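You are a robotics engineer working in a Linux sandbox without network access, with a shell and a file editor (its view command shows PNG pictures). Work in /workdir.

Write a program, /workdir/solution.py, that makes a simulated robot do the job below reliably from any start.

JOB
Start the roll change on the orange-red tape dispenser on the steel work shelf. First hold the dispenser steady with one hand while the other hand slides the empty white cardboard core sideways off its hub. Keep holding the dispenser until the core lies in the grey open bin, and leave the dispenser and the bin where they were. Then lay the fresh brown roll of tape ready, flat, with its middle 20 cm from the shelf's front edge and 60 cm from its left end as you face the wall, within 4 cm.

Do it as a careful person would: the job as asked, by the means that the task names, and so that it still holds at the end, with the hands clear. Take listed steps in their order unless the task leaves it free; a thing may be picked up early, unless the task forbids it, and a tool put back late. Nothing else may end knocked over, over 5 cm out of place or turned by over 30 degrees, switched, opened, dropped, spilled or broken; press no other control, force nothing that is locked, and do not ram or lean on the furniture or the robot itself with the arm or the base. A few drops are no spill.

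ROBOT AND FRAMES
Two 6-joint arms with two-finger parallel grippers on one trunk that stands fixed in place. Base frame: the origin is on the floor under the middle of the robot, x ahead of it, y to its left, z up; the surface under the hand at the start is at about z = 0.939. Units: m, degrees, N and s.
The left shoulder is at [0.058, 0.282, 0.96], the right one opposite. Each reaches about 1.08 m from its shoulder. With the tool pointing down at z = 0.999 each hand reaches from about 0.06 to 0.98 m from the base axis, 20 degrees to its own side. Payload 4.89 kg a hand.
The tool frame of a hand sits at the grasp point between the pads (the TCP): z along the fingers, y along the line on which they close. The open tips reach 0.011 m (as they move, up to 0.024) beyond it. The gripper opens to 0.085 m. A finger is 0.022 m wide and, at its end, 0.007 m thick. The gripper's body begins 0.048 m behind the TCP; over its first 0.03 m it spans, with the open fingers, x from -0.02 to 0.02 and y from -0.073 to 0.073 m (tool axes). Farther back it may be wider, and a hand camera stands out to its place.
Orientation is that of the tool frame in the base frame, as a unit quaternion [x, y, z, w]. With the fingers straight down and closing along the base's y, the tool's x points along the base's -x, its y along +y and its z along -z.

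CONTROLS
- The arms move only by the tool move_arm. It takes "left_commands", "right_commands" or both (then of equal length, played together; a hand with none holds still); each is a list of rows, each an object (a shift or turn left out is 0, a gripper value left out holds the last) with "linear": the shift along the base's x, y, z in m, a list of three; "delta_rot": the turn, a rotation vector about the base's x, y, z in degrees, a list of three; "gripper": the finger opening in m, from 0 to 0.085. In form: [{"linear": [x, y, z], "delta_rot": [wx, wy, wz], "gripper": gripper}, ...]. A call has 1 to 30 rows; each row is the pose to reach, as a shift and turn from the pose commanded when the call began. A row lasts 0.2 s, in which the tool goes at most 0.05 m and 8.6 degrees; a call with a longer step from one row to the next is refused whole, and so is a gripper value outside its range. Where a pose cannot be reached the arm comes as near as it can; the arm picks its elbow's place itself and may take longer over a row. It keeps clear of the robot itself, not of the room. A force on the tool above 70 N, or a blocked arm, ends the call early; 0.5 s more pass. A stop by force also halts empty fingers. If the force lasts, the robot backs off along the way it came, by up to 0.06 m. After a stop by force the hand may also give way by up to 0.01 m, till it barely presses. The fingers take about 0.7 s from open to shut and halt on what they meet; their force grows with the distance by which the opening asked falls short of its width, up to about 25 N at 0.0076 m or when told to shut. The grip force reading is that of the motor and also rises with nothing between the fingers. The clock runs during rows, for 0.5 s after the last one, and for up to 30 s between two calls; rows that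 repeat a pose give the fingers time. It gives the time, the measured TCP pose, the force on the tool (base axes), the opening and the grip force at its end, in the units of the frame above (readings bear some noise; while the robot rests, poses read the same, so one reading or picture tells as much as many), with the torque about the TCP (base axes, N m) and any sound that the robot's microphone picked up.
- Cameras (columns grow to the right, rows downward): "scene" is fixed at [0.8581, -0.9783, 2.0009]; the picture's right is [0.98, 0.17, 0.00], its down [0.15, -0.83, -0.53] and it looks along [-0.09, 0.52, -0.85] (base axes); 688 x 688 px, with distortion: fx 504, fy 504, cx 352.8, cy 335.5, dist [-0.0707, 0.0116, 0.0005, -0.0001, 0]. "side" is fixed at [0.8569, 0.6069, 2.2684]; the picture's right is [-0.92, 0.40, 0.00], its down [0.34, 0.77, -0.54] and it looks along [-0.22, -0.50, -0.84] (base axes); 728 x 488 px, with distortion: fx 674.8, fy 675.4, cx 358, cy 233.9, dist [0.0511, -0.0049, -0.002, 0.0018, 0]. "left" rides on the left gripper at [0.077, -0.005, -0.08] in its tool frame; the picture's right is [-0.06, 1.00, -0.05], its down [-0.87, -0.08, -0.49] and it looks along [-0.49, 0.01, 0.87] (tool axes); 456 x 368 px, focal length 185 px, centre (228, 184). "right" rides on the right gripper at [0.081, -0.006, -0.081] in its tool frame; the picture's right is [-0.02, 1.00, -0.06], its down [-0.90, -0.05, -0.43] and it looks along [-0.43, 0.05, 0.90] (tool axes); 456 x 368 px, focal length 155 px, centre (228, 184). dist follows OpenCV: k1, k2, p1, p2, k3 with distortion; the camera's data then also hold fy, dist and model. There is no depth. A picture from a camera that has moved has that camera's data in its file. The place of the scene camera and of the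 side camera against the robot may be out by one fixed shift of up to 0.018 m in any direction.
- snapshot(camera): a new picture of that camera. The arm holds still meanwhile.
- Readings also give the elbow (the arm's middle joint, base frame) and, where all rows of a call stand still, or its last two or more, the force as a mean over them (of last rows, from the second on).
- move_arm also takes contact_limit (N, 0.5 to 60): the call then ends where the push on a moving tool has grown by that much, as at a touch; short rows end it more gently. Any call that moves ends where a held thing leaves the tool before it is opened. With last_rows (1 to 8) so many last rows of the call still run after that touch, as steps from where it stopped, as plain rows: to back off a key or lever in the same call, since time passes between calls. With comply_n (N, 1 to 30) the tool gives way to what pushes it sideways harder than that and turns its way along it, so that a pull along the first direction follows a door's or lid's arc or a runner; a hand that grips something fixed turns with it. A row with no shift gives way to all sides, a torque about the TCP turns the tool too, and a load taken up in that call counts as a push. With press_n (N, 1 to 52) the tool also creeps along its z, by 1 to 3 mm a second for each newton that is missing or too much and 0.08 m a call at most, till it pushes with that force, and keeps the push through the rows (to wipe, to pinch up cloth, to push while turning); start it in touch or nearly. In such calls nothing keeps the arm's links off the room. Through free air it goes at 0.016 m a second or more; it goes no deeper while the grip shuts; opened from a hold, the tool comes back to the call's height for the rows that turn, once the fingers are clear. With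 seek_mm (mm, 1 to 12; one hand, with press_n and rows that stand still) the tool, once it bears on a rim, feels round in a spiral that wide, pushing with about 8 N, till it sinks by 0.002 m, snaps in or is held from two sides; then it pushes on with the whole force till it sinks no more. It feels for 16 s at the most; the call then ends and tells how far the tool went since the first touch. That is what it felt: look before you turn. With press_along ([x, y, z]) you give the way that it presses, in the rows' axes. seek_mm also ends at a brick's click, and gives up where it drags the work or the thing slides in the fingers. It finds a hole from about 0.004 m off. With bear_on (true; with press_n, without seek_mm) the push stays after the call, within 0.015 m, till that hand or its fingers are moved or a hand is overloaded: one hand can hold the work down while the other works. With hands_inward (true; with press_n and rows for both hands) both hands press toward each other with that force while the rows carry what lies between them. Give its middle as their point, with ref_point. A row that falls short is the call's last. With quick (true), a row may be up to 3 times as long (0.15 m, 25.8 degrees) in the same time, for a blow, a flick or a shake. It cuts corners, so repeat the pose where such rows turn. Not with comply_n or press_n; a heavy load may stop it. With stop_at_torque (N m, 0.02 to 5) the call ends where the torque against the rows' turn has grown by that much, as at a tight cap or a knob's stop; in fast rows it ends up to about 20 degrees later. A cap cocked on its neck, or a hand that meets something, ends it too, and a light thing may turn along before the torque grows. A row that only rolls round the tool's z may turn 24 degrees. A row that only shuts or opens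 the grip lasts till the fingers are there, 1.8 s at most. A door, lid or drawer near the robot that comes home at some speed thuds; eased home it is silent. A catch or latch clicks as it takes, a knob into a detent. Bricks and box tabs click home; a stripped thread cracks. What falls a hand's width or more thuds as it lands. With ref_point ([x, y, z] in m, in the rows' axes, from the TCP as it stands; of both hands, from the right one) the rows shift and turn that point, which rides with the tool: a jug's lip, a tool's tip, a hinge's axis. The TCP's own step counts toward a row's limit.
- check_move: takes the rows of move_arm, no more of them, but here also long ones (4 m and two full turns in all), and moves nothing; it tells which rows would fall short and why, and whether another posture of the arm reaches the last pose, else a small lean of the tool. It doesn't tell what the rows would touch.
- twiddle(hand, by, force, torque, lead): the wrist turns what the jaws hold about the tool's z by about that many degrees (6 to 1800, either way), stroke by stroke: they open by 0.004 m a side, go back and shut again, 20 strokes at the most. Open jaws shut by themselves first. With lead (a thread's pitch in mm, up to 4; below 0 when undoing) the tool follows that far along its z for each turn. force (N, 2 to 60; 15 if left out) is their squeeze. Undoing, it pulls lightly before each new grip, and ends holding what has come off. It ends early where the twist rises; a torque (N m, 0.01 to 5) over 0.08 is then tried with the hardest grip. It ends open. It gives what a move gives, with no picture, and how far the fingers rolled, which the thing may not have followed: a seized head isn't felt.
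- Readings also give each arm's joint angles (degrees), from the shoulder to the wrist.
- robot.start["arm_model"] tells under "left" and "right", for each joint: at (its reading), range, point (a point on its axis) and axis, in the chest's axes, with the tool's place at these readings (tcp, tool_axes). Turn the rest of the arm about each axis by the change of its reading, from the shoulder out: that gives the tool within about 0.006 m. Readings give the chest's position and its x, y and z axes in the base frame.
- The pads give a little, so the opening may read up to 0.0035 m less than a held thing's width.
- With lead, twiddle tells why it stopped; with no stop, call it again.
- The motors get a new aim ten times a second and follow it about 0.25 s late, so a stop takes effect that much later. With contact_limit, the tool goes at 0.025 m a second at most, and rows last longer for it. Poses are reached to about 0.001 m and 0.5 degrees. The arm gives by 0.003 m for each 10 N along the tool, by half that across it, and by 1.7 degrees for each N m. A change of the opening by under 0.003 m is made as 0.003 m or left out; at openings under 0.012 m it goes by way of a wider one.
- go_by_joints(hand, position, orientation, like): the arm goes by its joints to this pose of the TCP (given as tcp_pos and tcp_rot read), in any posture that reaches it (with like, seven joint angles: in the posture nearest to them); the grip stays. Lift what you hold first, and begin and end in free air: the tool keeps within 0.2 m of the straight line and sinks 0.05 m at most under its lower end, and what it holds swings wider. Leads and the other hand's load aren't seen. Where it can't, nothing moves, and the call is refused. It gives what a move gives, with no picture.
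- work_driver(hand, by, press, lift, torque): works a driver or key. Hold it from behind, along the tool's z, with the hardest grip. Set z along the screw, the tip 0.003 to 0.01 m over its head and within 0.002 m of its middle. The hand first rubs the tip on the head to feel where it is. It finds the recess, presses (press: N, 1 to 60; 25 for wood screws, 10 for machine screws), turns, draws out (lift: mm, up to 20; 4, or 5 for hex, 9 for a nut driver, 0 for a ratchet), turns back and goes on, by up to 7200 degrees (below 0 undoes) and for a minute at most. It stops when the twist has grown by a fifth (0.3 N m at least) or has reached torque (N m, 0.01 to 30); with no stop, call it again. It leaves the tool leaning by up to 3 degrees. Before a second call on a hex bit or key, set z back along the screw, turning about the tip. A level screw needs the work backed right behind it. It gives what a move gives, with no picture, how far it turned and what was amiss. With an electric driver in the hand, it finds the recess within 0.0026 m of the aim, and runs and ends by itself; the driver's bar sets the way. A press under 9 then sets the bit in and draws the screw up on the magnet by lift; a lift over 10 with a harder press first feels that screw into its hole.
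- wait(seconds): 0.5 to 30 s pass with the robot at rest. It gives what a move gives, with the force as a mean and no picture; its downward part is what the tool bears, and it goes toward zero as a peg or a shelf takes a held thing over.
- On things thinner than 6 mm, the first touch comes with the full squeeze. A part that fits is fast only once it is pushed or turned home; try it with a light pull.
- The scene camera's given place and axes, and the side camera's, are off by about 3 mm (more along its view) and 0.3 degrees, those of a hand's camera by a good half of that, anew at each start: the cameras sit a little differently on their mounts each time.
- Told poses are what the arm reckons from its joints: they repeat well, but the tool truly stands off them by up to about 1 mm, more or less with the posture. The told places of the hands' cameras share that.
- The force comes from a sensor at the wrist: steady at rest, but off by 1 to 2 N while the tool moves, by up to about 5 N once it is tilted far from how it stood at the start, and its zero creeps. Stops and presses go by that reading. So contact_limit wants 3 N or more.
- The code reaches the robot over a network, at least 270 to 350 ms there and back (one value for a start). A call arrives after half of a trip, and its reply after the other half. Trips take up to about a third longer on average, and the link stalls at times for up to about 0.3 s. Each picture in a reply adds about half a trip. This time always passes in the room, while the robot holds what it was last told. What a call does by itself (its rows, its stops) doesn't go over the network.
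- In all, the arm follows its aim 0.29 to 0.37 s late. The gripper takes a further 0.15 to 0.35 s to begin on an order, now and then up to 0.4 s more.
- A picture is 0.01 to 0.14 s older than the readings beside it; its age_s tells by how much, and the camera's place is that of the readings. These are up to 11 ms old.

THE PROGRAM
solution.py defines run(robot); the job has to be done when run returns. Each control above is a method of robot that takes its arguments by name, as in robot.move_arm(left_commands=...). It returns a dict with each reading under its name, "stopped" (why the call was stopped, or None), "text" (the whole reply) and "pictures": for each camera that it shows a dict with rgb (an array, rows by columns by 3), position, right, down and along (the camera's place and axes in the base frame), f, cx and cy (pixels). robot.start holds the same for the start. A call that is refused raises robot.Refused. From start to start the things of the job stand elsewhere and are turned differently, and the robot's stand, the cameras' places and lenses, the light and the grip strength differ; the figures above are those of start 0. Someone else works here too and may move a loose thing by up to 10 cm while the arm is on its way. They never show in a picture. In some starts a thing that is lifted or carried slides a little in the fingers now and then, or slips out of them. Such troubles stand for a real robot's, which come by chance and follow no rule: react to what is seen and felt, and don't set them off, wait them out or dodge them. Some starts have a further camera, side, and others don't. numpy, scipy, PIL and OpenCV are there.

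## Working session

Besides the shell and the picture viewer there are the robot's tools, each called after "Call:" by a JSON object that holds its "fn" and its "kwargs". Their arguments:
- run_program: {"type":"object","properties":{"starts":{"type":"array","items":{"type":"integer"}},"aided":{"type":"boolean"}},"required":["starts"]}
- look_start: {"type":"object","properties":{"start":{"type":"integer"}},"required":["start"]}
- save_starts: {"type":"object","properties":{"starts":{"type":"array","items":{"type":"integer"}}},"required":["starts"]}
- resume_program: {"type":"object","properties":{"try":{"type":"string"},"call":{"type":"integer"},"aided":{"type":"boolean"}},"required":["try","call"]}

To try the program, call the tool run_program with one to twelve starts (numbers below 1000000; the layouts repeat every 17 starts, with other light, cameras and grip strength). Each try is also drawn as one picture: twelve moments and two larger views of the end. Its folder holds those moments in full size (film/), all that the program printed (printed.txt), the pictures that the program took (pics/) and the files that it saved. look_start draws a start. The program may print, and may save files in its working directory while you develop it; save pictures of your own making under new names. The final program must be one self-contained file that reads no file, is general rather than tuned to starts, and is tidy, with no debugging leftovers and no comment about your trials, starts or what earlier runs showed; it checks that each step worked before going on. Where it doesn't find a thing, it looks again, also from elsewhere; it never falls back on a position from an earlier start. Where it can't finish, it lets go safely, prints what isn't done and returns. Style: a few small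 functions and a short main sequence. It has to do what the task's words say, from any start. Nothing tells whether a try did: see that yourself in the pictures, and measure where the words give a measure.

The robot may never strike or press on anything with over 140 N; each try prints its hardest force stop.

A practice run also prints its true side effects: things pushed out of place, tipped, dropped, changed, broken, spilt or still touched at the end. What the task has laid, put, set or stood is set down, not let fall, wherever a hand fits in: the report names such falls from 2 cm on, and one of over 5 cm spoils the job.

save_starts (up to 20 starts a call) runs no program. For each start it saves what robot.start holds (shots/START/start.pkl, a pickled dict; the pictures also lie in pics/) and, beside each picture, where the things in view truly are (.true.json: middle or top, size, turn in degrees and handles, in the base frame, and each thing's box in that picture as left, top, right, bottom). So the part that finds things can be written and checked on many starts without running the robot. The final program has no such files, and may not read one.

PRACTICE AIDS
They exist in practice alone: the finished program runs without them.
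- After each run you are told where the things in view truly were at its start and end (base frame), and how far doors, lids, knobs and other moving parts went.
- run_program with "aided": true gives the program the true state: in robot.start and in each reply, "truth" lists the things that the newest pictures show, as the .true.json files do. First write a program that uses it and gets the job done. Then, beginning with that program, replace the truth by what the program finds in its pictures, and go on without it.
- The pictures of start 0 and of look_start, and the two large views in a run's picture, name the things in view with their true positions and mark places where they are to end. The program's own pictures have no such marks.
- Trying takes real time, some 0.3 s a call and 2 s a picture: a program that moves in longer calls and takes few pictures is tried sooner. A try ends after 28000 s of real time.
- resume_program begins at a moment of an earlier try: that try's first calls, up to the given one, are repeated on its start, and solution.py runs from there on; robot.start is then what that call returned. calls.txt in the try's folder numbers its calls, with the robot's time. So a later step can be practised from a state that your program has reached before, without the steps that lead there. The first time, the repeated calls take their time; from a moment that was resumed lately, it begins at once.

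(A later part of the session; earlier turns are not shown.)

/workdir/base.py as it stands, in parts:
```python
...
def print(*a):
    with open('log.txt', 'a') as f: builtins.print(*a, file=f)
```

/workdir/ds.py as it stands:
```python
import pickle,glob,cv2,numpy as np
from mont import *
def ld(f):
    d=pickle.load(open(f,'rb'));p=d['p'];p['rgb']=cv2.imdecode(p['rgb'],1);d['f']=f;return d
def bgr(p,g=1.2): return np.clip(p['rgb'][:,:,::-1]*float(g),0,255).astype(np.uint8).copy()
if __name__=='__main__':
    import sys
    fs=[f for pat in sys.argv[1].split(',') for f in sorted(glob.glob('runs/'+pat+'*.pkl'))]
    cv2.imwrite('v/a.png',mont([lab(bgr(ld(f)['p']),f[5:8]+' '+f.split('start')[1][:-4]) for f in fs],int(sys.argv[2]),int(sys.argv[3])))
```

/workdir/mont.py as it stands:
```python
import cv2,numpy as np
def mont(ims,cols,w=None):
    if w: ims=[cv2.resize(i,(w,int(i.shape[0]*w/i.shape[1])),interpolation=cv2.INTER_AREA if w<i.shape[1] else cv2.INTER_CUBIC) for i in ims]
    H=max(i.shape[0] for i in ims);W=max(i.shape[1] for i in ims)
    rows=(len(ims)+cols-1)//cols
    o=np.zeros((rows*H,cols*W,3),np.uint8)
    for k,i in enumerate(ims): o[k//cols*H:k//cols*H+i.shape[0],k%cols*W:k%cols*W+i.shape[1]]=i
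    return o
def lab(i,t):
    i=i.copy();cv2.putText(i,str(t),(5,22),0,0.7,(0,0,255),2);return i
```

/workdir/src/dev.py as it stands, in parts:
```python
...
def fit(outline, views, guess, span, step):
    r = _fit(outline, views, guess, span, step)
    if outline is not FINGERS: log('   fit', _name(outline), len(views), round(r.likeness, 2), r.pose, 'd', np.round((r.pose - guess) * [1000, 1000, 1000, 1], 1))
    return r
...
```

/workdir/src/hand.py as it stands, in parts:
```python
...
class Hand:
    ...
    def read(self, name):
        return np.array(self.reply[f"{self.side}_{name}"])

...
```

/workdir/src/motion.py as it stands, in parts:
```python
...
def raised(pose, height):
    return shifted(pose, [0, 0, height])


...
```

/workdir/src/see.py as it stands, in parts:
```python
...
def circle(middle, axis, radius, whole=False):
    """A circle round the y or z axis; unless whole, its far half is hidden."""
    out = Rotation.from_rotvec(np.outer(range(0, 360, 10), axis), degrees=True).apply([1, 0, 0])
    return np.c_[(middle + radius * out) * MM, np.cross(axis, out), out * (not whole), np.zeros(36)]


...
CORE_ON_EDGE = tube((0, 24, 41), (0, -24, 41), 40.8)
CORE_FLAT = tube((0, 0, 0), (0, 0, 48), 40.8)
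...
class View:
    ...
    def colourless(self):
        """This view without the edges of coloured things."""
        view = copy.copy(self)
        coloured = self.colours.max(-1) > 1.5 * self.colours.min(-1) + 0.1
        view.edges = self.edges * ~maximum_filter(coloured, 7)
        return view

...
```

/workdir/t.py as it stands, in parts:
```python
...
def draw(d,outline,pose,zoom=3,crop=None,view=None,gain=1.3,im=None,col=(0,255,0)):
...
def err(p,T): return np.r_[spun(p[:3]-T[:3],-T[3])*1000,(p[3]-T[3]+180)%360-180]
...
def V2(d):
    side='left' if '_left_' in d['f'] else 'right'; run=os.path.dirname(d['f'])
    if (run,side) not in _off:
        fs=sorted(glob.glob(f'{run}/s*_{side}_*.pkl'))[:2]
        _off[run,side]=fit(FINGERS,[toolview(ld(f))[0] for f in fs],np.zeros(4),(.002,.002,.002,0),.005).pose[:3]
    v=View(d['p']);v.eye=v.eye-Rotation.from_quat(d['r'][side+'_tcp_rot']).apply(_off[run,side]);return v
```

Call:
{"fn": "run_program", "kwargs": {"starts": [119,120,121,122,123,124,125,126], "aided": true}}

```text
start 119: the program ran to its end; ended at 100 s after 47 calls; force stops 0; side effects: dispenser right is still touched; picture: runs/014_start119/film.png
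truly, at the start (base frame, m): tape dispenser middle [0.577, 0.274, 0.963], turned -88.0 degrees; empty tape core middle [0.532, 0.268, 0.983], turned 2.0 degrees; core bin top [0.917, 0.027, 0.943], turned 38.0 degrees; roll of packing tape middle [0.604, -0.109, 0.963], turned -69.0 degrees; front work shelf top [0.569, -0.39, 0.939], turned -84.0 degrees; right hub arm middle [0.552, 0.289, 0.984], turned to -0.0 degrees (shut 0.0, open 42.0); right tape roller middle [0.66, 0.277, 0.955], turned to 0.0 degrees (shut 0.0, open 360.0); brown tape end middle [0.628, -0.063, 0.963], turned to 0.0 degrees (shut 0.0, open 110.0); tape end middle [0.645, -0.076, 0.963], turned to -0.0 degrees (shut 0.0, open 110.0); tape end middle [0.654, -0.096, 0.963], turned to -0.0 degrees (shut 0.0, open 110.0)
truly, at the end (base frame, m): 
truly, parts that move: right hub arm turns from 0 (shut) to 42 (open) degrees: -0 at the start, -0 to 4.4 on the way, -0 at the end; right tape roller turns from 0 (shut) to 360 (open) degrees: 0 at the start, 0 to 0.1 on the way, 0.1 at the end; brown tape end turns from 0 (shut) to 110 (open) degrees: 0 at the start, 0 to 0 on the way, 0 at the end; tape end turns from 0 (shut) to 110 (open) degrees: -0 at the start, -0 to -0 on the way, -0 at the end; tape end turns from 0 (shut) to 110 (open) degrees: -0 at the start, -0 to -0 on the way, -0 at the end; tape end turns from 0 (shut) to 110 (open) degrees: -0 at the start, -0 to -0 on the way, -0 at the end; tape end turns from 0 (shut) to 110 (open) degrees: 0 at the start, 0 to 0 on the way, 0 at the end; tape end turns from 0 (shut) to 110 (open) degrees: -0 at the start, -0 to -0 on the way, -0 at the end

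start 120: the program ran to its end; ended at 99 s after 47 calls; force stops 0; side effects: dispenser right is still touched; picture: runs/014_start120/film.png
truly, at the start (base frame, m): tape dispenser middle [0.581, 0.29, 0.963], turned -65.0 degrees; empty tape core middle [0.542, 0.267, 0.983], turned 25.0 degrees; core bin top [0.95, -0.033, 0.943], turned -103.0 degrees; roll of packing tape middle [0.533, -0.089, 0.963], turned -113.0 degrees; front work shelf top [0.587, -0.359, 0.939], turned -83.0 degrees; right hub arm middle [0.552, 0.294, 0.984], turned to -0.0 degrees (shut 0.0, open 42.0); tape end middle [0.585, -0.094, 0.963], turned to -0.0 degrees (shut 0.0, open 110.0); brown tape end middle [0.583, -0.073, 0.963], turned to 0.0 degrees (shut 0.0, open 110.0); right tape roller middle [0.656, 0.325, 0.955], turned to 0.0 degrees (shut 0.0, open 360.0)
truly, at the end (base frame, m): tape dispenser middle [0.58, 0.29, 0.963], turned -65.0 degrees; empty tape core middle [0.568, 0.21, 0.98], turned 23.0 degrees; core bin top [0.95, -0.033, 0.943], turned -103.0 degrees; roll of packing tape middle [0.533, -0.089, 0.963], turned -113.0 degrees; front work shelf top [0.587, -0.359, 0.939], turned -83.0 degrees; right tape roller middle [0.655, 0.325, 0.955], turned to -0.1 degrees (shut 0.0, open 360.0); right hub arm middle [0.551, 0.294, 0.984], turned to -0.0 degrees (shut 0.0, open 42.0); core bin middle [0.95, -0.033, 1.002], turned -103.0 degrees; brown tape end middle [0.583, -0.073, 0.963], turned to 0.0 degrees (shut 0.0, open 110.0); tape end middle [0.585, -0.094, 0.963], turned to -0.0 degrees (shut 0.0, open 110.0)
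truly, parts that move: right hub arm turns from 0 (shut) to 42 (open) degrees: -0 at the start, -0 to 4.1 on the way, -0 at the end; tape end turns from 0 (shut) to 110 (open) degrees: -0 at the start, -0 to -0 on the way, -0 at the end; brown tape end turns from 0 (shut) to 110 (open) degrees: 0 at the start, 0 to 0 on the way, 0 at the end; right tape roller turns from 0 (shut) to 360 (open) degrees: 0 at the start, -0.1 to 0 on the way, -0.1 at the end; right tape end turns from 0 (shut) to 110 (open) degrees: 0 at the start, 0 to 0 on the way, 0 at the end; tape end turns from 0 (shut) to 110 (open) degrees: -0 at the start, -0 to -0 on the way, -0 at the end; tape end turns from 0 (shut) to 110 (open) degrees: -0 at the start, -0 to -0 on the way, -0 at the end; tape end turns from 0 (shut) to 110 (open) degrees: -0 at the start, -0 to -0 on the way, -0 at the end

start 121: the program ran to its end; ended at 101 s after 47 calls; force stops 0; side effects: dispenser right is still touched; picture: runs/014_start121/film.png
truly, at the start (base frame, m): tape dispenser middle [0.598, 0.252, 0.973], turned -84.0 degrees; empty tape core middle [0.553, 0.243, 0.993], turned 6.0 degrees; core bin top [0.984, -0.174, 0.953], turned 133.0 degrees; roll of packing tape middle [0.664, -0.087, 0.973], turned -60.0 degrees; front work shelf top [0.52, -0.415, 0.949], turned -91.0 degrees; right hub arm middle [0.571, 0.265, 0.994], turned to -0.0 degrees (shut 0.0, open 42.0); right tape roller middle [0.68, 0.26, 0.965], turned to 0.0 degrees (shut 0.0, open 360.0); tape end middle [0.699, -0.049, 0.973], turned to -0.0 degrees (shut 0.0, open 110.0); tape end middle [0.712, -0.067, 0.973], turned to -0.0 degrees (shut 0.0, open 110.0)
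truly, at the end (base frame, m): tape dispenser middle [0.598, 0.252, 0.973], turned -84.0 degrees; empty tape core middle [0.762, -0.226, 0.99], turned 54.0 degrees; core bin top [0.985, -0.175, 0.953], turned 133.0 degrees; roll of packing tape middle [0.664, -0.087, 0.973], turned -60.0 degrees; front work shelf top [0.52, -0.415, 0.949], turned -91.0 degrees; right tape roller middle [0.68, 0.26, 0.965], turned to -0.0 degrees (shut 0.0, open 360.0); right hub arm middle [0.571, 0.265, 0.994], turned to -0.0 degrees (shut 0.0, open 42.0); core bin middle [0.985, -0.175, 1.012], turned 133.0 degrees; tape end middle [0.699, -0.049, 0.973], turned to -0.0 degrees (shut 0.0, open 110.0); tape end middle [0.712, -0.067, 0.973], turned to -0.0 degrees (shut 0.0, open 110.0); roll of packing tape middle [0.779, -0.473, 0.973], turned 109.0 degrees
truly, parts that move: right hub arm turns from 0 (shut) to 42 (open) degrees: -0 at the start, -0 to 4.5 on the way, -0 at the end; right tape roller turns from 0 (shut) to 360 (open) degrees: 0 at the start, 0 to 0 on the way, -0 at the end; tape end turns from 0 (shut) to 110 (open) degrees: -0 at the start, -0 to -0 on the way, -0 at the end; tape end turns from 0 (shut) to 110 (open) degrees: -0 at the start, -0 to -0 on the way, -0 at the end; tape end turns from 0 (shut) to 110 (open) degrees: 0 at the start, 0 to 0 on the way, 0 at the end; tape end turns from 0 (shut) to 110 (open) degrees: 0 at the start, 0 to 0 on the way, 0 at the end; brown tape end turns from 0 (shut) to 110 (open) degrees: 0 at the start, 0 to 0 on the way, 0 at the end; tape end turns from 0 (shut) to 110 (open) degrees: 0 at the start, 0 to 0 on the way, 0 at the end

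start 122: the program ran to its end; ended at 97 s after 47 calls; force stops 0; side effects: dispenser right is still touched; picture: runs/014_start122/film.png
truly, at the start (base frame, m): tape dispenser middle [0.602, 0.344, 0.955], turned -84.0 degrees; empty tape core middle [0.557, 0.335, 0.976], turned 6.0 degrees; core bin top [0.925, -0.127, 0.935], turned 83.0 degrees; roll of packing tape middle [0.521, -0.232, 0.955], turned -97.0 degrees; front work shelf top [0.526, -0.308, 0.932], turned -91.0 degrees; right hub arm middle [0.576, 0.357, 0.976], turned to -0.0 degrees (shut 0.0, open 42.0); tape end middle [0.573, -0.222, 0.955], turned to -0.0 degrees (shut 0.0, open 110.0); right tape roller middle [0.684, 0.353, 0.948], turned to 0.0 degrees (shut 0.0, open 360.0)
truly, at the end (base frame, m): tape dispenser middle [0.602, 0.344, 0.955], turned -83.0 degrees; empty tape core middle [0.592, 0.17, 0.955], turned -42.0 degrees; core bin top [0.925, -0.127, 0.935], turned 83.0 degrees; roll of packing tape middle [0.521, -0.232, 0.955], turned -97.0 degrees; front work shelf top [0.526, -0.308, 0.932], turned -91.0 degrees; right tape roller middle [0.684, 0.354, 0.948], turned to 0.0 degrees (shut 0.0, open 360.0); right hub arm middle [0.575, 0.357, 0.976], turned to -0.0 degrees (shut 0.0, open 42.0); core bin middle [0.925, -0.127, 0.994], turned 83.0 degrees; tape end middle [0.573, -0.222, 0.955], turned to -0.0 degrees (shut 0.0, open 110.0); roll of packing tape middle [0.712, -0.452, 0.955], turned 109.0 degrees
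truly, parts that move: right hub arm turns from 0 (shut) to 42 (open) degrees: -0 at the start, -0 to 3.9 on the way, -0 at the end; tape end turns from 0 (shut) to 110 (open) degrees: -0 at the start, -0 to -0 on the way, -0 at the end; right tape roller turns from 0 (shut) to 360 (open) degrees: 0 at the start, 0 to 0 on the way, 0 at the end; tape end turns from 0 (shut) to 110 (open) degrees: -0 at the start, -0 to -0 on the way, -0 at the end; tape end turns from 0 (shut) to 110 (open) degrees: -0 at the start, -0 to -0 on the way, -0 at the end; tape end turns from 0 (shut) to 110 (open) degrees: 0 at the start, 0 to 0 on the way, 0 at the end; tape end turns from 0 (shut) to 110 (open) degrees: 0 at the start, 0 to 0 on the way, 0 at the end; tape end turns from 0 (shut) to 110 (open) degrees: -0 at the start, -0 to -0 on the way, -0 at the end

start 123: the program ran to its end; ended at 98 s after 47 calls; force stops 0; side effects: dispenser right is still touched; picture: runs/014_start123/film.png
truly, at the start (base frame, m): tape dispenser middle [0.619, 0.224, 0.957], turned -77.0 degrees; empty tape core middle [0.575, 0.21, 0.977], turned 13.0 degrees; core bin top [0.796, -0.272, 0.937], turned -150.0 degrees; roll of packing tape middle [0.511, -0.171, 0.957], turned -85.0 degrees; front work shelf top [0.521, -0.442, 0.933], turned -92.0 degrees; right hub arm middle [0.591, 0.234, 0.978], turned to -0.0 degrees (shut 0.0, open 42.0); tape end middle [0.558, -0.15, 0.957], turned to -0.0 degrees (shut 0.0, open 110.0); brown tape end middle [0.546, -0.133, 0.957], turned to 0.0 degrees (shut 0.0, open 110.0); right tape roller middle [0.699, 0.243, 0.949], turned to 0.0 degrees (shut 0.0, open 360.0); core bin middle [0.796, -0.272, 0.995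], turned -150.0 degrees; roll of packing tape middle [0.677, -0.502, 0.957], turned 108.0 degrees
truly, at the end (base frame, m): tape dispenser middle [0.619, 0.224, 0.957], turned -77.0 degrees; empty tape core middle [0.585, 0.139, 0.974], turned 16.0 degrees; core bin top [0.796, -0.272, 0.937], turned -150.0 degrees; roll of packing tape middle [0.511, -0.171, 0.957], turned -85.0 degrees; front work shelf top [0.521, -0.442, 0.933], turned -92.0 degrees; right tape roller middle [0.699, 0.242, 0.949], turned to 0.0 degrees (shut 0.0, open 360.0); right hub arm middle [0.591, 0.234, 0.978], turned to -0.0 degrees (shut 0.0, open 42.0); core bin middle [0.796, -0.272, 0.995], turned -150.0 degrees; roll of packing tape middle [0.677, -0.502, 0.957], turned 108.0 degrees; tape end middle [0.558, -0.15, 0.957], turned to -0.0 degrees (shut 0.0, open 110.0); brown tape end middle [0.546, -0.133, 0.957], turned to 0.0 degrees (shut 0.0, open 110.0); roll of packing tape middle [0.693, -0.643, 0.957], turned -142.0 degrees
truly, parts that move: right hub arm turns from 0 (shut) to 42 (open) degrees: -0 at the start, -0 to 3.7 on the way, -0 at the end; tape end turns from 0 (shut) to 110 (open) degrees: -0 at the start, -0 to -0 on the way, -0 at the end; brown tape end turns from 0 (shut) to 110 (open) degrees: 0 at the start, 0 to 0 on the way, 0 at the end; right tape roller turns from 0 (shut) to 360 (open) degrees: 0 at the start, 0 to 0 on the way, 0 at the end; tape end turns from 0 (shut) to 110 (open) degrees: -0 at the start, -0 to -0 on the way, -0 at the end; tape end turns from 0 (shut) to 110 (open) degrees: -0 at the start, -0 to -0 on the way, -0 at the end; tape end turns from 0 (shut) to 110 (open) degrees: 0 at the start, 0 to 0 on the way, 0 at the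 end; blue hub arm turns from 0 (shut) to 42 (open) degrees: 1.6 at the start, 1.6 to 1.6 on the way, 1.6 at the end

start 124: the program ran to its end; ended at 100 s after 47 calls; force stops 0; side effects: dispenser right is still touched; picture: runs/014_start124/film.png
truly, at the start (base frame, m): tape dispenser middle [0.602, 0.267, 0.959], turned -84.0 degrees; empty tape core middle [0.557, 0.258, 0.98], turned 6.0 degrees; core bin top [0.963, -0.295, 0.939], turned -44.0 degrees; roll of packing tape middle [0.569, -0.371, 0.959], turned -85.0 degrees; front work shelf top [0.522, -0.404, 0.936], turned -91.0 degrees; right hub arm middle [0.575, 0.28, 0.98], turned to -0.0 degrees (shut 0.0, open 42.0); tape end middle [0.603, -0.41, 0.959], turned to -0.0 degrees (shut 0.0, open 110.0); tape end middle [0.584, -0.421, 0.959], turned to 0.0 degrees (shut 0.0, open 110.0); right tape roller middle [0.684, 0.275, 0.952], turned to 0.0 degrees (shut 0.0, open 360.0); tape end middle [0.657, -0.561, 0.959], turned to 0.0 degrees (shut 0.0, open 110.0)
truly, at the end (base frame, m): tape dispenser middle [0.602, 0.267, 0.959], turned -84.0 degrees; empty tape core middle [0.689, -0.111, 0.959], turned -36.0 degrees; core bin top [0.963, -0.295, 0.939], turned -44.0 degrees; roll of packing tape middle [0.569, -0.371, 0.959], turned -85.0 degrees; front work shelf top [0.522, -0.404, 0.936], turned -91.0 degrees; right tape roller middle [0.684, 0.275, 0.952], turned to 0.0 degrees (shut 0.0, open 360.0); right hub arm middle [0.575, 0.28, 0.98], turned to -0.0 degrees (shut 0.0, open 42.0); core bin middle [0.963, -0.295, 0.998], turned -44.0 degrees; roll of packing tape middle [0.708, -0.571, 0.959], turned 109.0 degrees; tape end middle [0.603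, -0.41, 0.959], turned to -0.0 degrees (shut 0.0, open 110.0); tape end middle [0.584, -0.421, 0.959], turned to 0.0 degrees (shut 0.0, open 110.0); tape end middle [0.657, -0.561, 0.959], turned to 0.0 degrees (shut 0.0, open 110.0)
truly, parts that move: right hub arm turns from 0 (shut) to 42 (open) degrees: -0 at the start, -0 to 3.8 on the way, -0 at the end; tape end turns from 0 (shut) to 110 (open) degrees: -0 at the start, -0 to -0 on the way, -0 at the end; tape end turns from 0 (shut) to 110 (open) degrees: 0 at the start, 0 to 0 on the way, 0 at the end; right tape roller turns from 0 (shut) to 360 (open) degrees: 0 at the start, 0 to 0 on the way, 0 at the end; tape end turns from 0 (shut) to 110 (open) degrees: 0 at the start, 0 to 0 on the way, 0 at the end; brown tape end turns from 0 (shut) to 110 (open) degrees: 0 at the start, 0 to 0 on the way, 0 at the end; tape end turns from 0 (shut) to 110 (open) degrees: -0 at the start, -0 to -0 on the way, -0 at the end; tape end turns from 0 (shut) to 110 (open) degrees: -0 at the start, -0 to -0 on the way, -0 at the end

start 125: the program ran to its end; ended at 104 s after 47 calls; force stops 0; side effects: dispenser right is still touched; picture: runs/014_start125/film.png
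truly, at the start (base frame, m): tape dispenser middle [0.576, 0.241, 0.973], turned -90.0 degrees; empty tape core middle [0.531, 0.237, 0.993], turned -1.0 degrees; core bin top [0.988, -0.227, 0.953], turned 148.0 degrees; roll of packing tape middle [0.638, -0.206, 0.973], turned -56.0 degrees; front work shelf top [0.592, -0.431, 0.949], turned -84.0 degrees; right hub arm middle [0.551, 0.258, 0.994], turned to -0.0 degrees (shut 0.0, open 42.0); right tape roller middle [0.659, 0.241, 0.965], turned to 0.0 degrees (shut 0.0, open 360.0)
truly, at the end (base frame, m): 
truly, parts that move: right hub arm turns from 0 (shut) to 42 (open) degrees: -0 at the start, -0 to 3.9 on the way, -0 at the end; right tape roller turns from 0 (shut) to 360 (open) degrees: 0 at the start, 0 to 0 on the way, -0 at the end; tape end turns from 0 (shut) to 110 (open) degrees: -0 at the start, -0 to -0 on the way, -0 at the end; tape end turns from 0 (shut) to 110 (open) degrees: 0 at the start, 0 to 0 on the way, 0 at the end; tape end turns from 0 (shut) to 110 (open) degrees: 0 at the start, 0 to 0 on the way, 0 at the end; blue hub arm turns from 0 (shut) to 42 (open) degrees: 1.6 at the start, 1.6 to 1.6 on the way, 1.6 at the end; tape end turns from 0 (shut) to 110 (open) degrees: 0 at the start, 0 to 0 on the way, 0 at the end; tape end turns from 0 (shut) to 110 (open) degrees: -0 at the start, -0 to -0 on the way, -0 at the end

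start 126: the program ran to its end; ended at 100 s after 47 calls; force stops 0; side effects: dispenser right is still touched; picture: runs/014_start126/film.png
truly, at the start (base frame, m): tape dispenser middle [0.595, 0.254, 0.969], turned -72.0 degrees; empty tape core middle [0.553, 0.236, 0.989], turned 17.0 degrees; core bin top [0.931, -0.154, 0.949], turned -64.0 degrees; roll of packing tape middle [0.46, -0.136, 0.969], turned -95.0 degrees; front work shelf top [0.539, -0.418, 0.945], turned -89.0 degrees; right hub arm middle [0.567, 0.262, 0.99], turned to -0.0 degrees (shut 0.0, open 42.0); tape end middle [0.51, -0.124, 0.969], turned to -0.0 degrees (shut 0.0, open 110.0); right tape roller middle [0.674, 0.279, 0.961], turned to 0.0 degrees (shut 0.0, open 360.0)
truly, at the end (base frame, m): tape dispenser middle [0.595, 0.254, 0.969], turned -72.0 degrees; empty tape core middle [0.776, -0.08, 0.986], turned -121.0 degrees; core bin top [0.931, -0.154, 0.949], turned -64.0 degrees; roll of packing tape middle [0.46, -0.136, 0.969], turned -95.0 degrees; front work shelf top [0.539, -0.418, 0.945], turned -89.0 degrees; right tape roller middle [0.674, 0.279, 0.961], turned to -0.0 degrees (shut 0.0, open 360.0); right hub arm middle [0.567, 0.262, 0.99], turned to -0.0 degrees (shut 0.0, open 42.0); core bin middle [0.931, -0.154, 1.007], turned -64.0 degrees; tape end middle [0.51, -0.124, 0.969], turned to -0.0 degrees (shut 0.0, open 110.0)
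truly, parts that move: right hub arm turns from 0 (shut) to 42 (open) degrees: -0 at the start, -0 to 4 on the way, -0 at the end; tape end turns from 0 (shut) to 110 (open) degrees: -0 at the start, -0 to -0 on the way, -0 at the end; right tape roller turns from 0 (shut) to 360 (open) degrees: 0 at the start, 0 to 0 on the way, -0 at the end; brown tape end turns from 0 (shut) to 110 (open) degrees: -0 at the start, -0 to -0 on the way, -0 at the end; tape end turns from 0 (shut) to 110 (open) degrees: -0 at the start, -0 to -0 on the way, -0 at the end; tape end turns from 0 (shut) to 110 (open) degrees: -0 at the start, -0 to -0 on the way, -0 at the end; tape end turns from 0 (shut) to 110 (open) degrees: 0 at the start, 0 to 0 on the way, 0 at the end; tape end turns from 0 (shut) to 110 (open) degrees: 0 at the start, 0 to 0 on the way, 0 at the end
```

```bash
cd /workdir; python ds.py '014_start119/s1[0467]_,014_start120/s1[0467]_,014_start122/s1[0467]_,014_start125/s1[0467]_,014_start126/s1[0467]_' 4 400; sed -n '/dropped/,$p' runs/014_start121/log.txt | grep -v snap | cut -c1-90
```

```text
dropped 2 [0.8836, -0.0964, 1.1517, 29.2592, -24.6945, -88.026]
31 r 74.3 18 [0.5215, -0.0087, 1.2388] e [0.3, -0.1, 0.1] F [-0.1, -0.2, -0.3] w 0.0853 0.
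33 r 76.9 6 [0.6513, -0.0102, 1.2386] e [0.1, 0.1, -0.1] F [-0.6, -0.2, 0.2] w 0.0853 0.1 
35 r 80.0 8 [0.5973, -0.2393, 1.2387] e [-0.9, 0.3, -0.0] F [-0.7, 0.2, -0.1] w 0.0853 0.1
37 r 83.5 9 [0.7516, -0.0112, 1.2388] e [0.4, 0.4, 0.1] F [0.1, 1.1, 1.1] w 0.0853 0.0  
39 r 86.4 7 [0.7492, -0.1926, 1.2389] e [0.4, -1.0, 0.2] F [-0.4, 0.9, 0.7] w 0.0853 0.0  
41 r 89.4 7 [0.7456, -0.3907, 1.2387] e [-0.6, 0.9, -0.0] F [-0.2, 1.1, 1.0] w 0.0853 0.0 
43 r 95.9 25 [0.9851, -0.1763, 1.1484] e [0.1, 0.0, -0.3] F [0.0, 2.0, 2.7] w 0.0853 0.0  
45 r 100.1 13 [0.9853, -0.1766, 1.1485] e [0.3, -0.3, -0.2] F [-0.2, 1.4, 2.3] w 0.0853 0.
```

View /workdir/v/a.png

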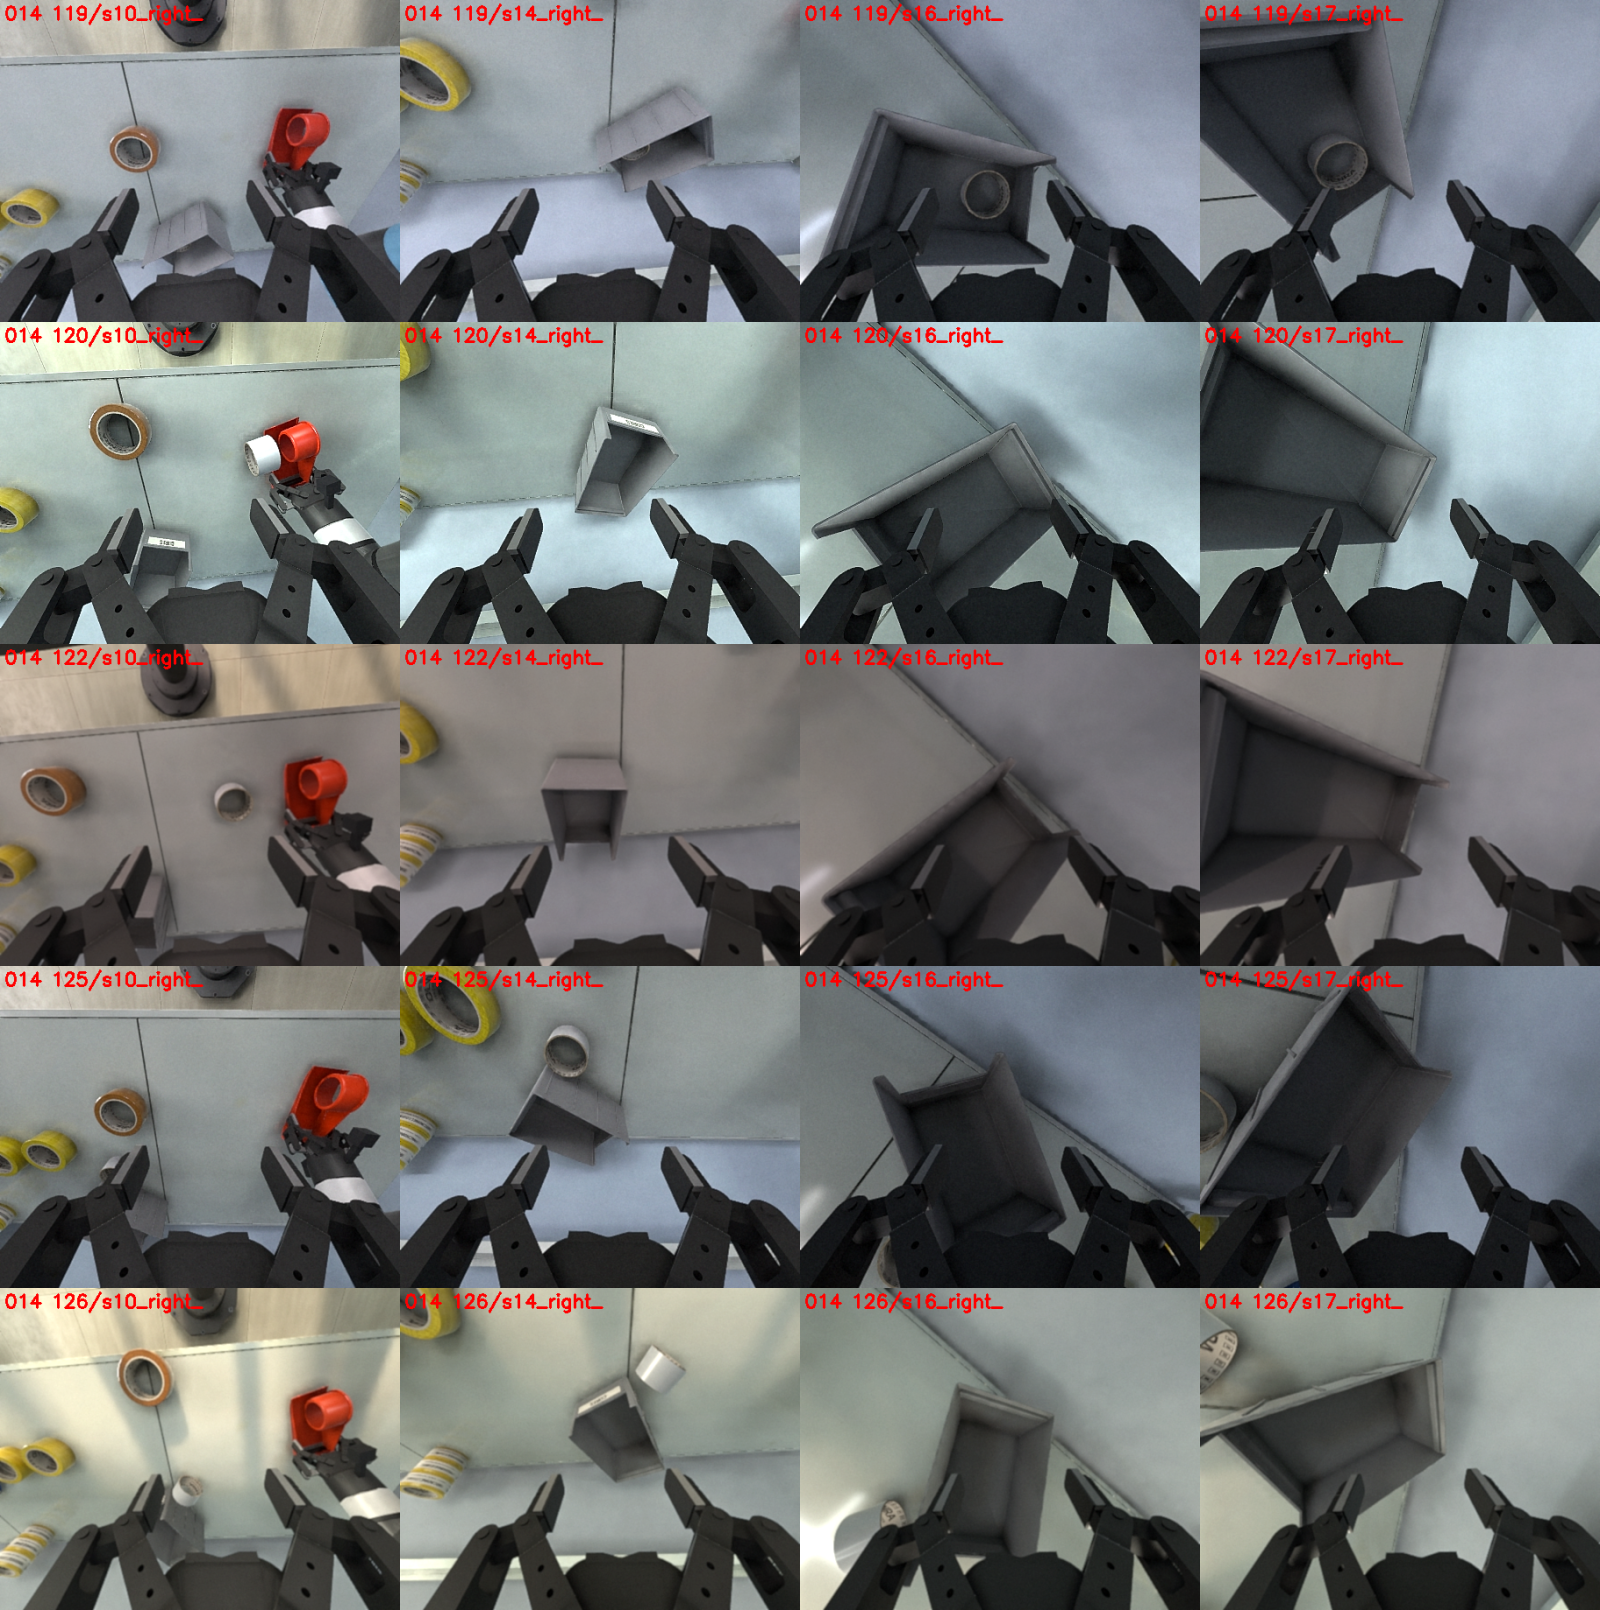

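```bash
cd /workdir; cat > t9.py <<'E'
exec(open('t.py').read())
from multiprocessing import Pool
DR=sorted(glob.glob('runs/014_*'))
def load(r):
    ds=[ld(f) for f in sorted(glob.glob(r+'/s*_right_.pkl'))]
    c=[t for d in ds for t in d['T'] if t['name']=='empty tape core'][-1]
    F=pickle.load(open(r+'/found.pk','rb'))
    flat=abs(c['tilt']-90)>45
    return ds,F,flat,np.r_[c['centre'][:2],c['centre'][2]-(0.024 if flat else 0.041),c['yaw']],c['tilt']
def ring(m,axis,r):
    c=circle(m,axis,r); c[:,6:9]=axis; return c
EDGE2=np.r_[CORE_ON_EDGE,ring((0,24,41),(0,1,0),40.8),ring((0,-24,41),(0,-1,0),40.8)]
EDGE3=np.r_[CORE_ON_EDGE,ring((0,24,41),(0,1,0),38.3),ring((0,-24,41),(0,-1,0),38.3)]
FLAT2=np.r_[CORE_FLAT,ring((0,0,48),(0,0,1),38)]
def job(r):
    ds,F,flat,T,tilt=load(r); vs=[V2(d).colourless() for d in ds]; out=f'{r[-3:]} flat {flat} {tilt} {err(T,F["shelf"]).round()}'
    for name,o in (dict(F=CORE_FLAT,F2=FLAT2) if flat else dict(E=CORE_ON_EDGE,E2=EDGE2,E3=EDGE3)).items():
        out+=f'\n  {name:3}'+str(np.array([fit(o,[v],T,(.002,.002,0,0 if flat else 2),.006).likeness for v in vs]))
    return out
if 't9' in sys.argv[0]:
    with Pool(2) as p: print(*p.map(job,DR),sep='\n')
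    ims=[]
    for r in DR:
        ds,F,flat,T,tilt=load(r); vs=[V2(d) for d in ds]
        order=np.argsort([norm(v.eye[:2]+[.08,0]-T[:2]) for v in vs[:6]]) if '119' not in r else [6,7]
        for i in order[:2]: ims.append(draw(ds[i],CORE_FLAT if flat else EDGE2,T,zoom=4,crop=(330,330),view=vs[i]))
    cv2.imwrite('v/a.png',mont(ims,4,330))
E
python t9.py
```

```text
multiprocessing.pool.RemoteTraceback: 
"""
Traceback (most recent call last):
  File "/workdir/t9.py", line 16, in job
    ds,F,flat,T,tilt=load(r); vs=[V2(d).colourless() for d in ds]; out=f'{r[-3:]} flat {flat} {tilt} {err(T,F["shelf"]).round()}'
                     ~~~~^^^
  File "/workdir/t9.py", line 6, in load
    c=[t for d in ds for t in d['T'] if t['name']=='empty tape core'][-1]
      ~~~~~~~~~~~~~~~~~~~~~~~~~~~~~~~~~~~~~~~~~~~~~~~~~~~~~~~~~~~~~~~^^^^
IndexError: list index out of range
"""

The above exception was the direct cause of the following exception:

Traceback (most recent call last):
  File "/workdir/t9.py", line 21, in <module>
    with Pool(2) as p: print(*p.map(job,DR),sep='\n')
                              ~~~~~^^^^^^^^
IndexError: list index out of range
```

View /workdir/v/a.png

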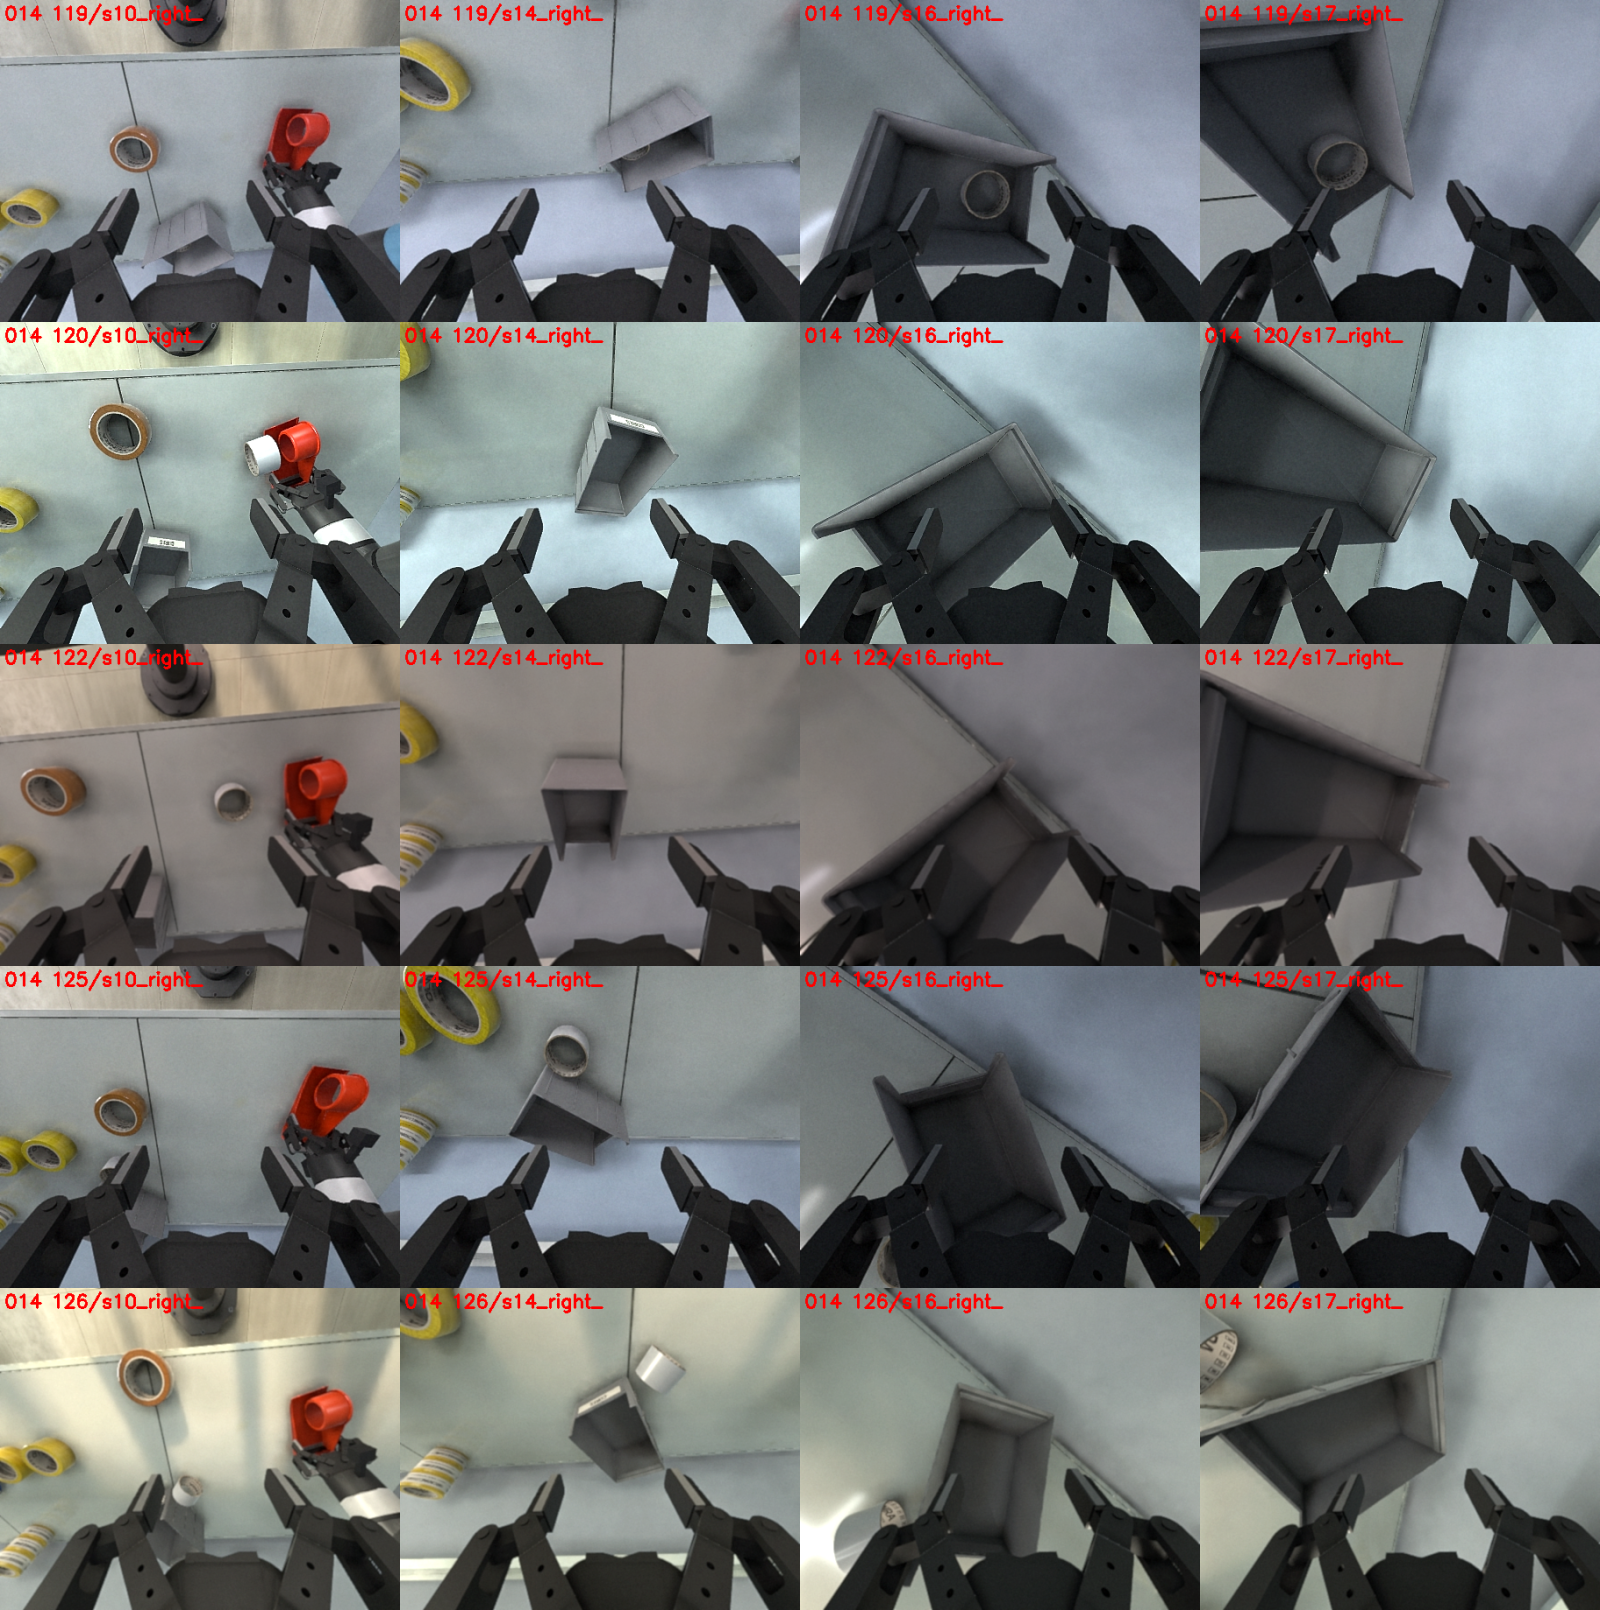

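```bash
cd /workdir; python - <<'E'
s=open('t9.py').read()
s=s.replace("""    c=[t for d in ds for t in d['T'] if t['name']=='empty tape core'][-1]
    F=pickle.load(open(r+'/found.pk','rb'))
""","""    c=[t for d in ds for t in d['T'] or [] if t['name']=='empty tape core']
    F=pickle.load(open(r+'/found.pk','rb'))
    if not c:
        g=raised(F['bin'],.004) if '119' in r else np.r_[.84,-.25,F['shelf'][2:]]
        return ds,F,True,fit(CORE_FLAT,[V2(d) for d in (ds[6:] if '119' in r else ds[3:5])],g,(.1,.1,0,0),.005).pose,0
    c=c[-1]
""")
open('t9.py','w').write(s)
E
python t9.py && echo ok
```

```text
119 flat True 0 [ 538. -682.    4.   32.]
  F  [0.06 0.19 0.25 0.22 0.07 0.13 0.38 0.47]
  F2 [0.05 0.19 0.21 0.27 0.08 0.13 0.38 0.42]
120 flat False 90 [ 171. -461.   -1.   17.]
  E  [0.26 0.27 0.12 0.   0.   0.   0.   0.  ]
  E2 [0.3  0.3  0.18 0.   0.   0.   0.   0.  ]
  E3 [0.32 0.3  0.17 0.   0.   0.   0.   0.  ]
121 flat False 90 [ 364. -834.    0.   55.]
  E  [0.24 0.35 0.46 0.42 0.51 0.47 0.06 0.  ]
  E2 [0.22 0.33 0.41 0.35 0.44 0.38 0.05 0.  ]
  E3 [0.2  0.38 0.41 0.41 0.47 0.38 0.04 0.  ]
122 flat True 0 [ 179. -552.    1.  -41.]
  F  [0.39 0.37 0.43 0.34 0.   0.   0.   0.  ]
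  F2 [0.37 0.33 0.44 0.4  0.   0.   0.   0.  ]
123 flat False 90 [ 167. -445.    2.   18.]
  E  [0.35 0.36 0.14 0.   0.   0.   0.   0.  ]
  E2 [0.39 0.39 0.22 0.   0.   0.   0.   0.  ]
  E3 [0.38 0.38 0.2  0.   0.   0.   0.   0.  ]
124 flat True 0 [ 286. -733.    1.  -35.]
  F  [0.3  0.35 0.37 0.31 0.31 0.42 0.   0.  ]
  F2 [0.38 0.39 0.41 0.4  0.34 0.42 0.   0.  ]
125 flat True 0 [ 390. -870.    0.    0.]
  F  [0.12 0.41 0.37 0.41 0.31 0.4  0.16 0.3 ]
  F2 [0.12 0.46 0.42 0.45 0.4  0.41 0.15 0.3 ]
126 flat False 90 [ 365. -692.    0. -122.]
  E  [0.51 0.44 0.33 0.46 0.5  0.53 0.32 0.14]
  E2 [0.46 0.43 0.33 0.41 0.37 0.46 0.27 0.25]
  E3 [0.45 0.43 0.37 0.39 0.38 0.44 0.24 0.27]
ok
```

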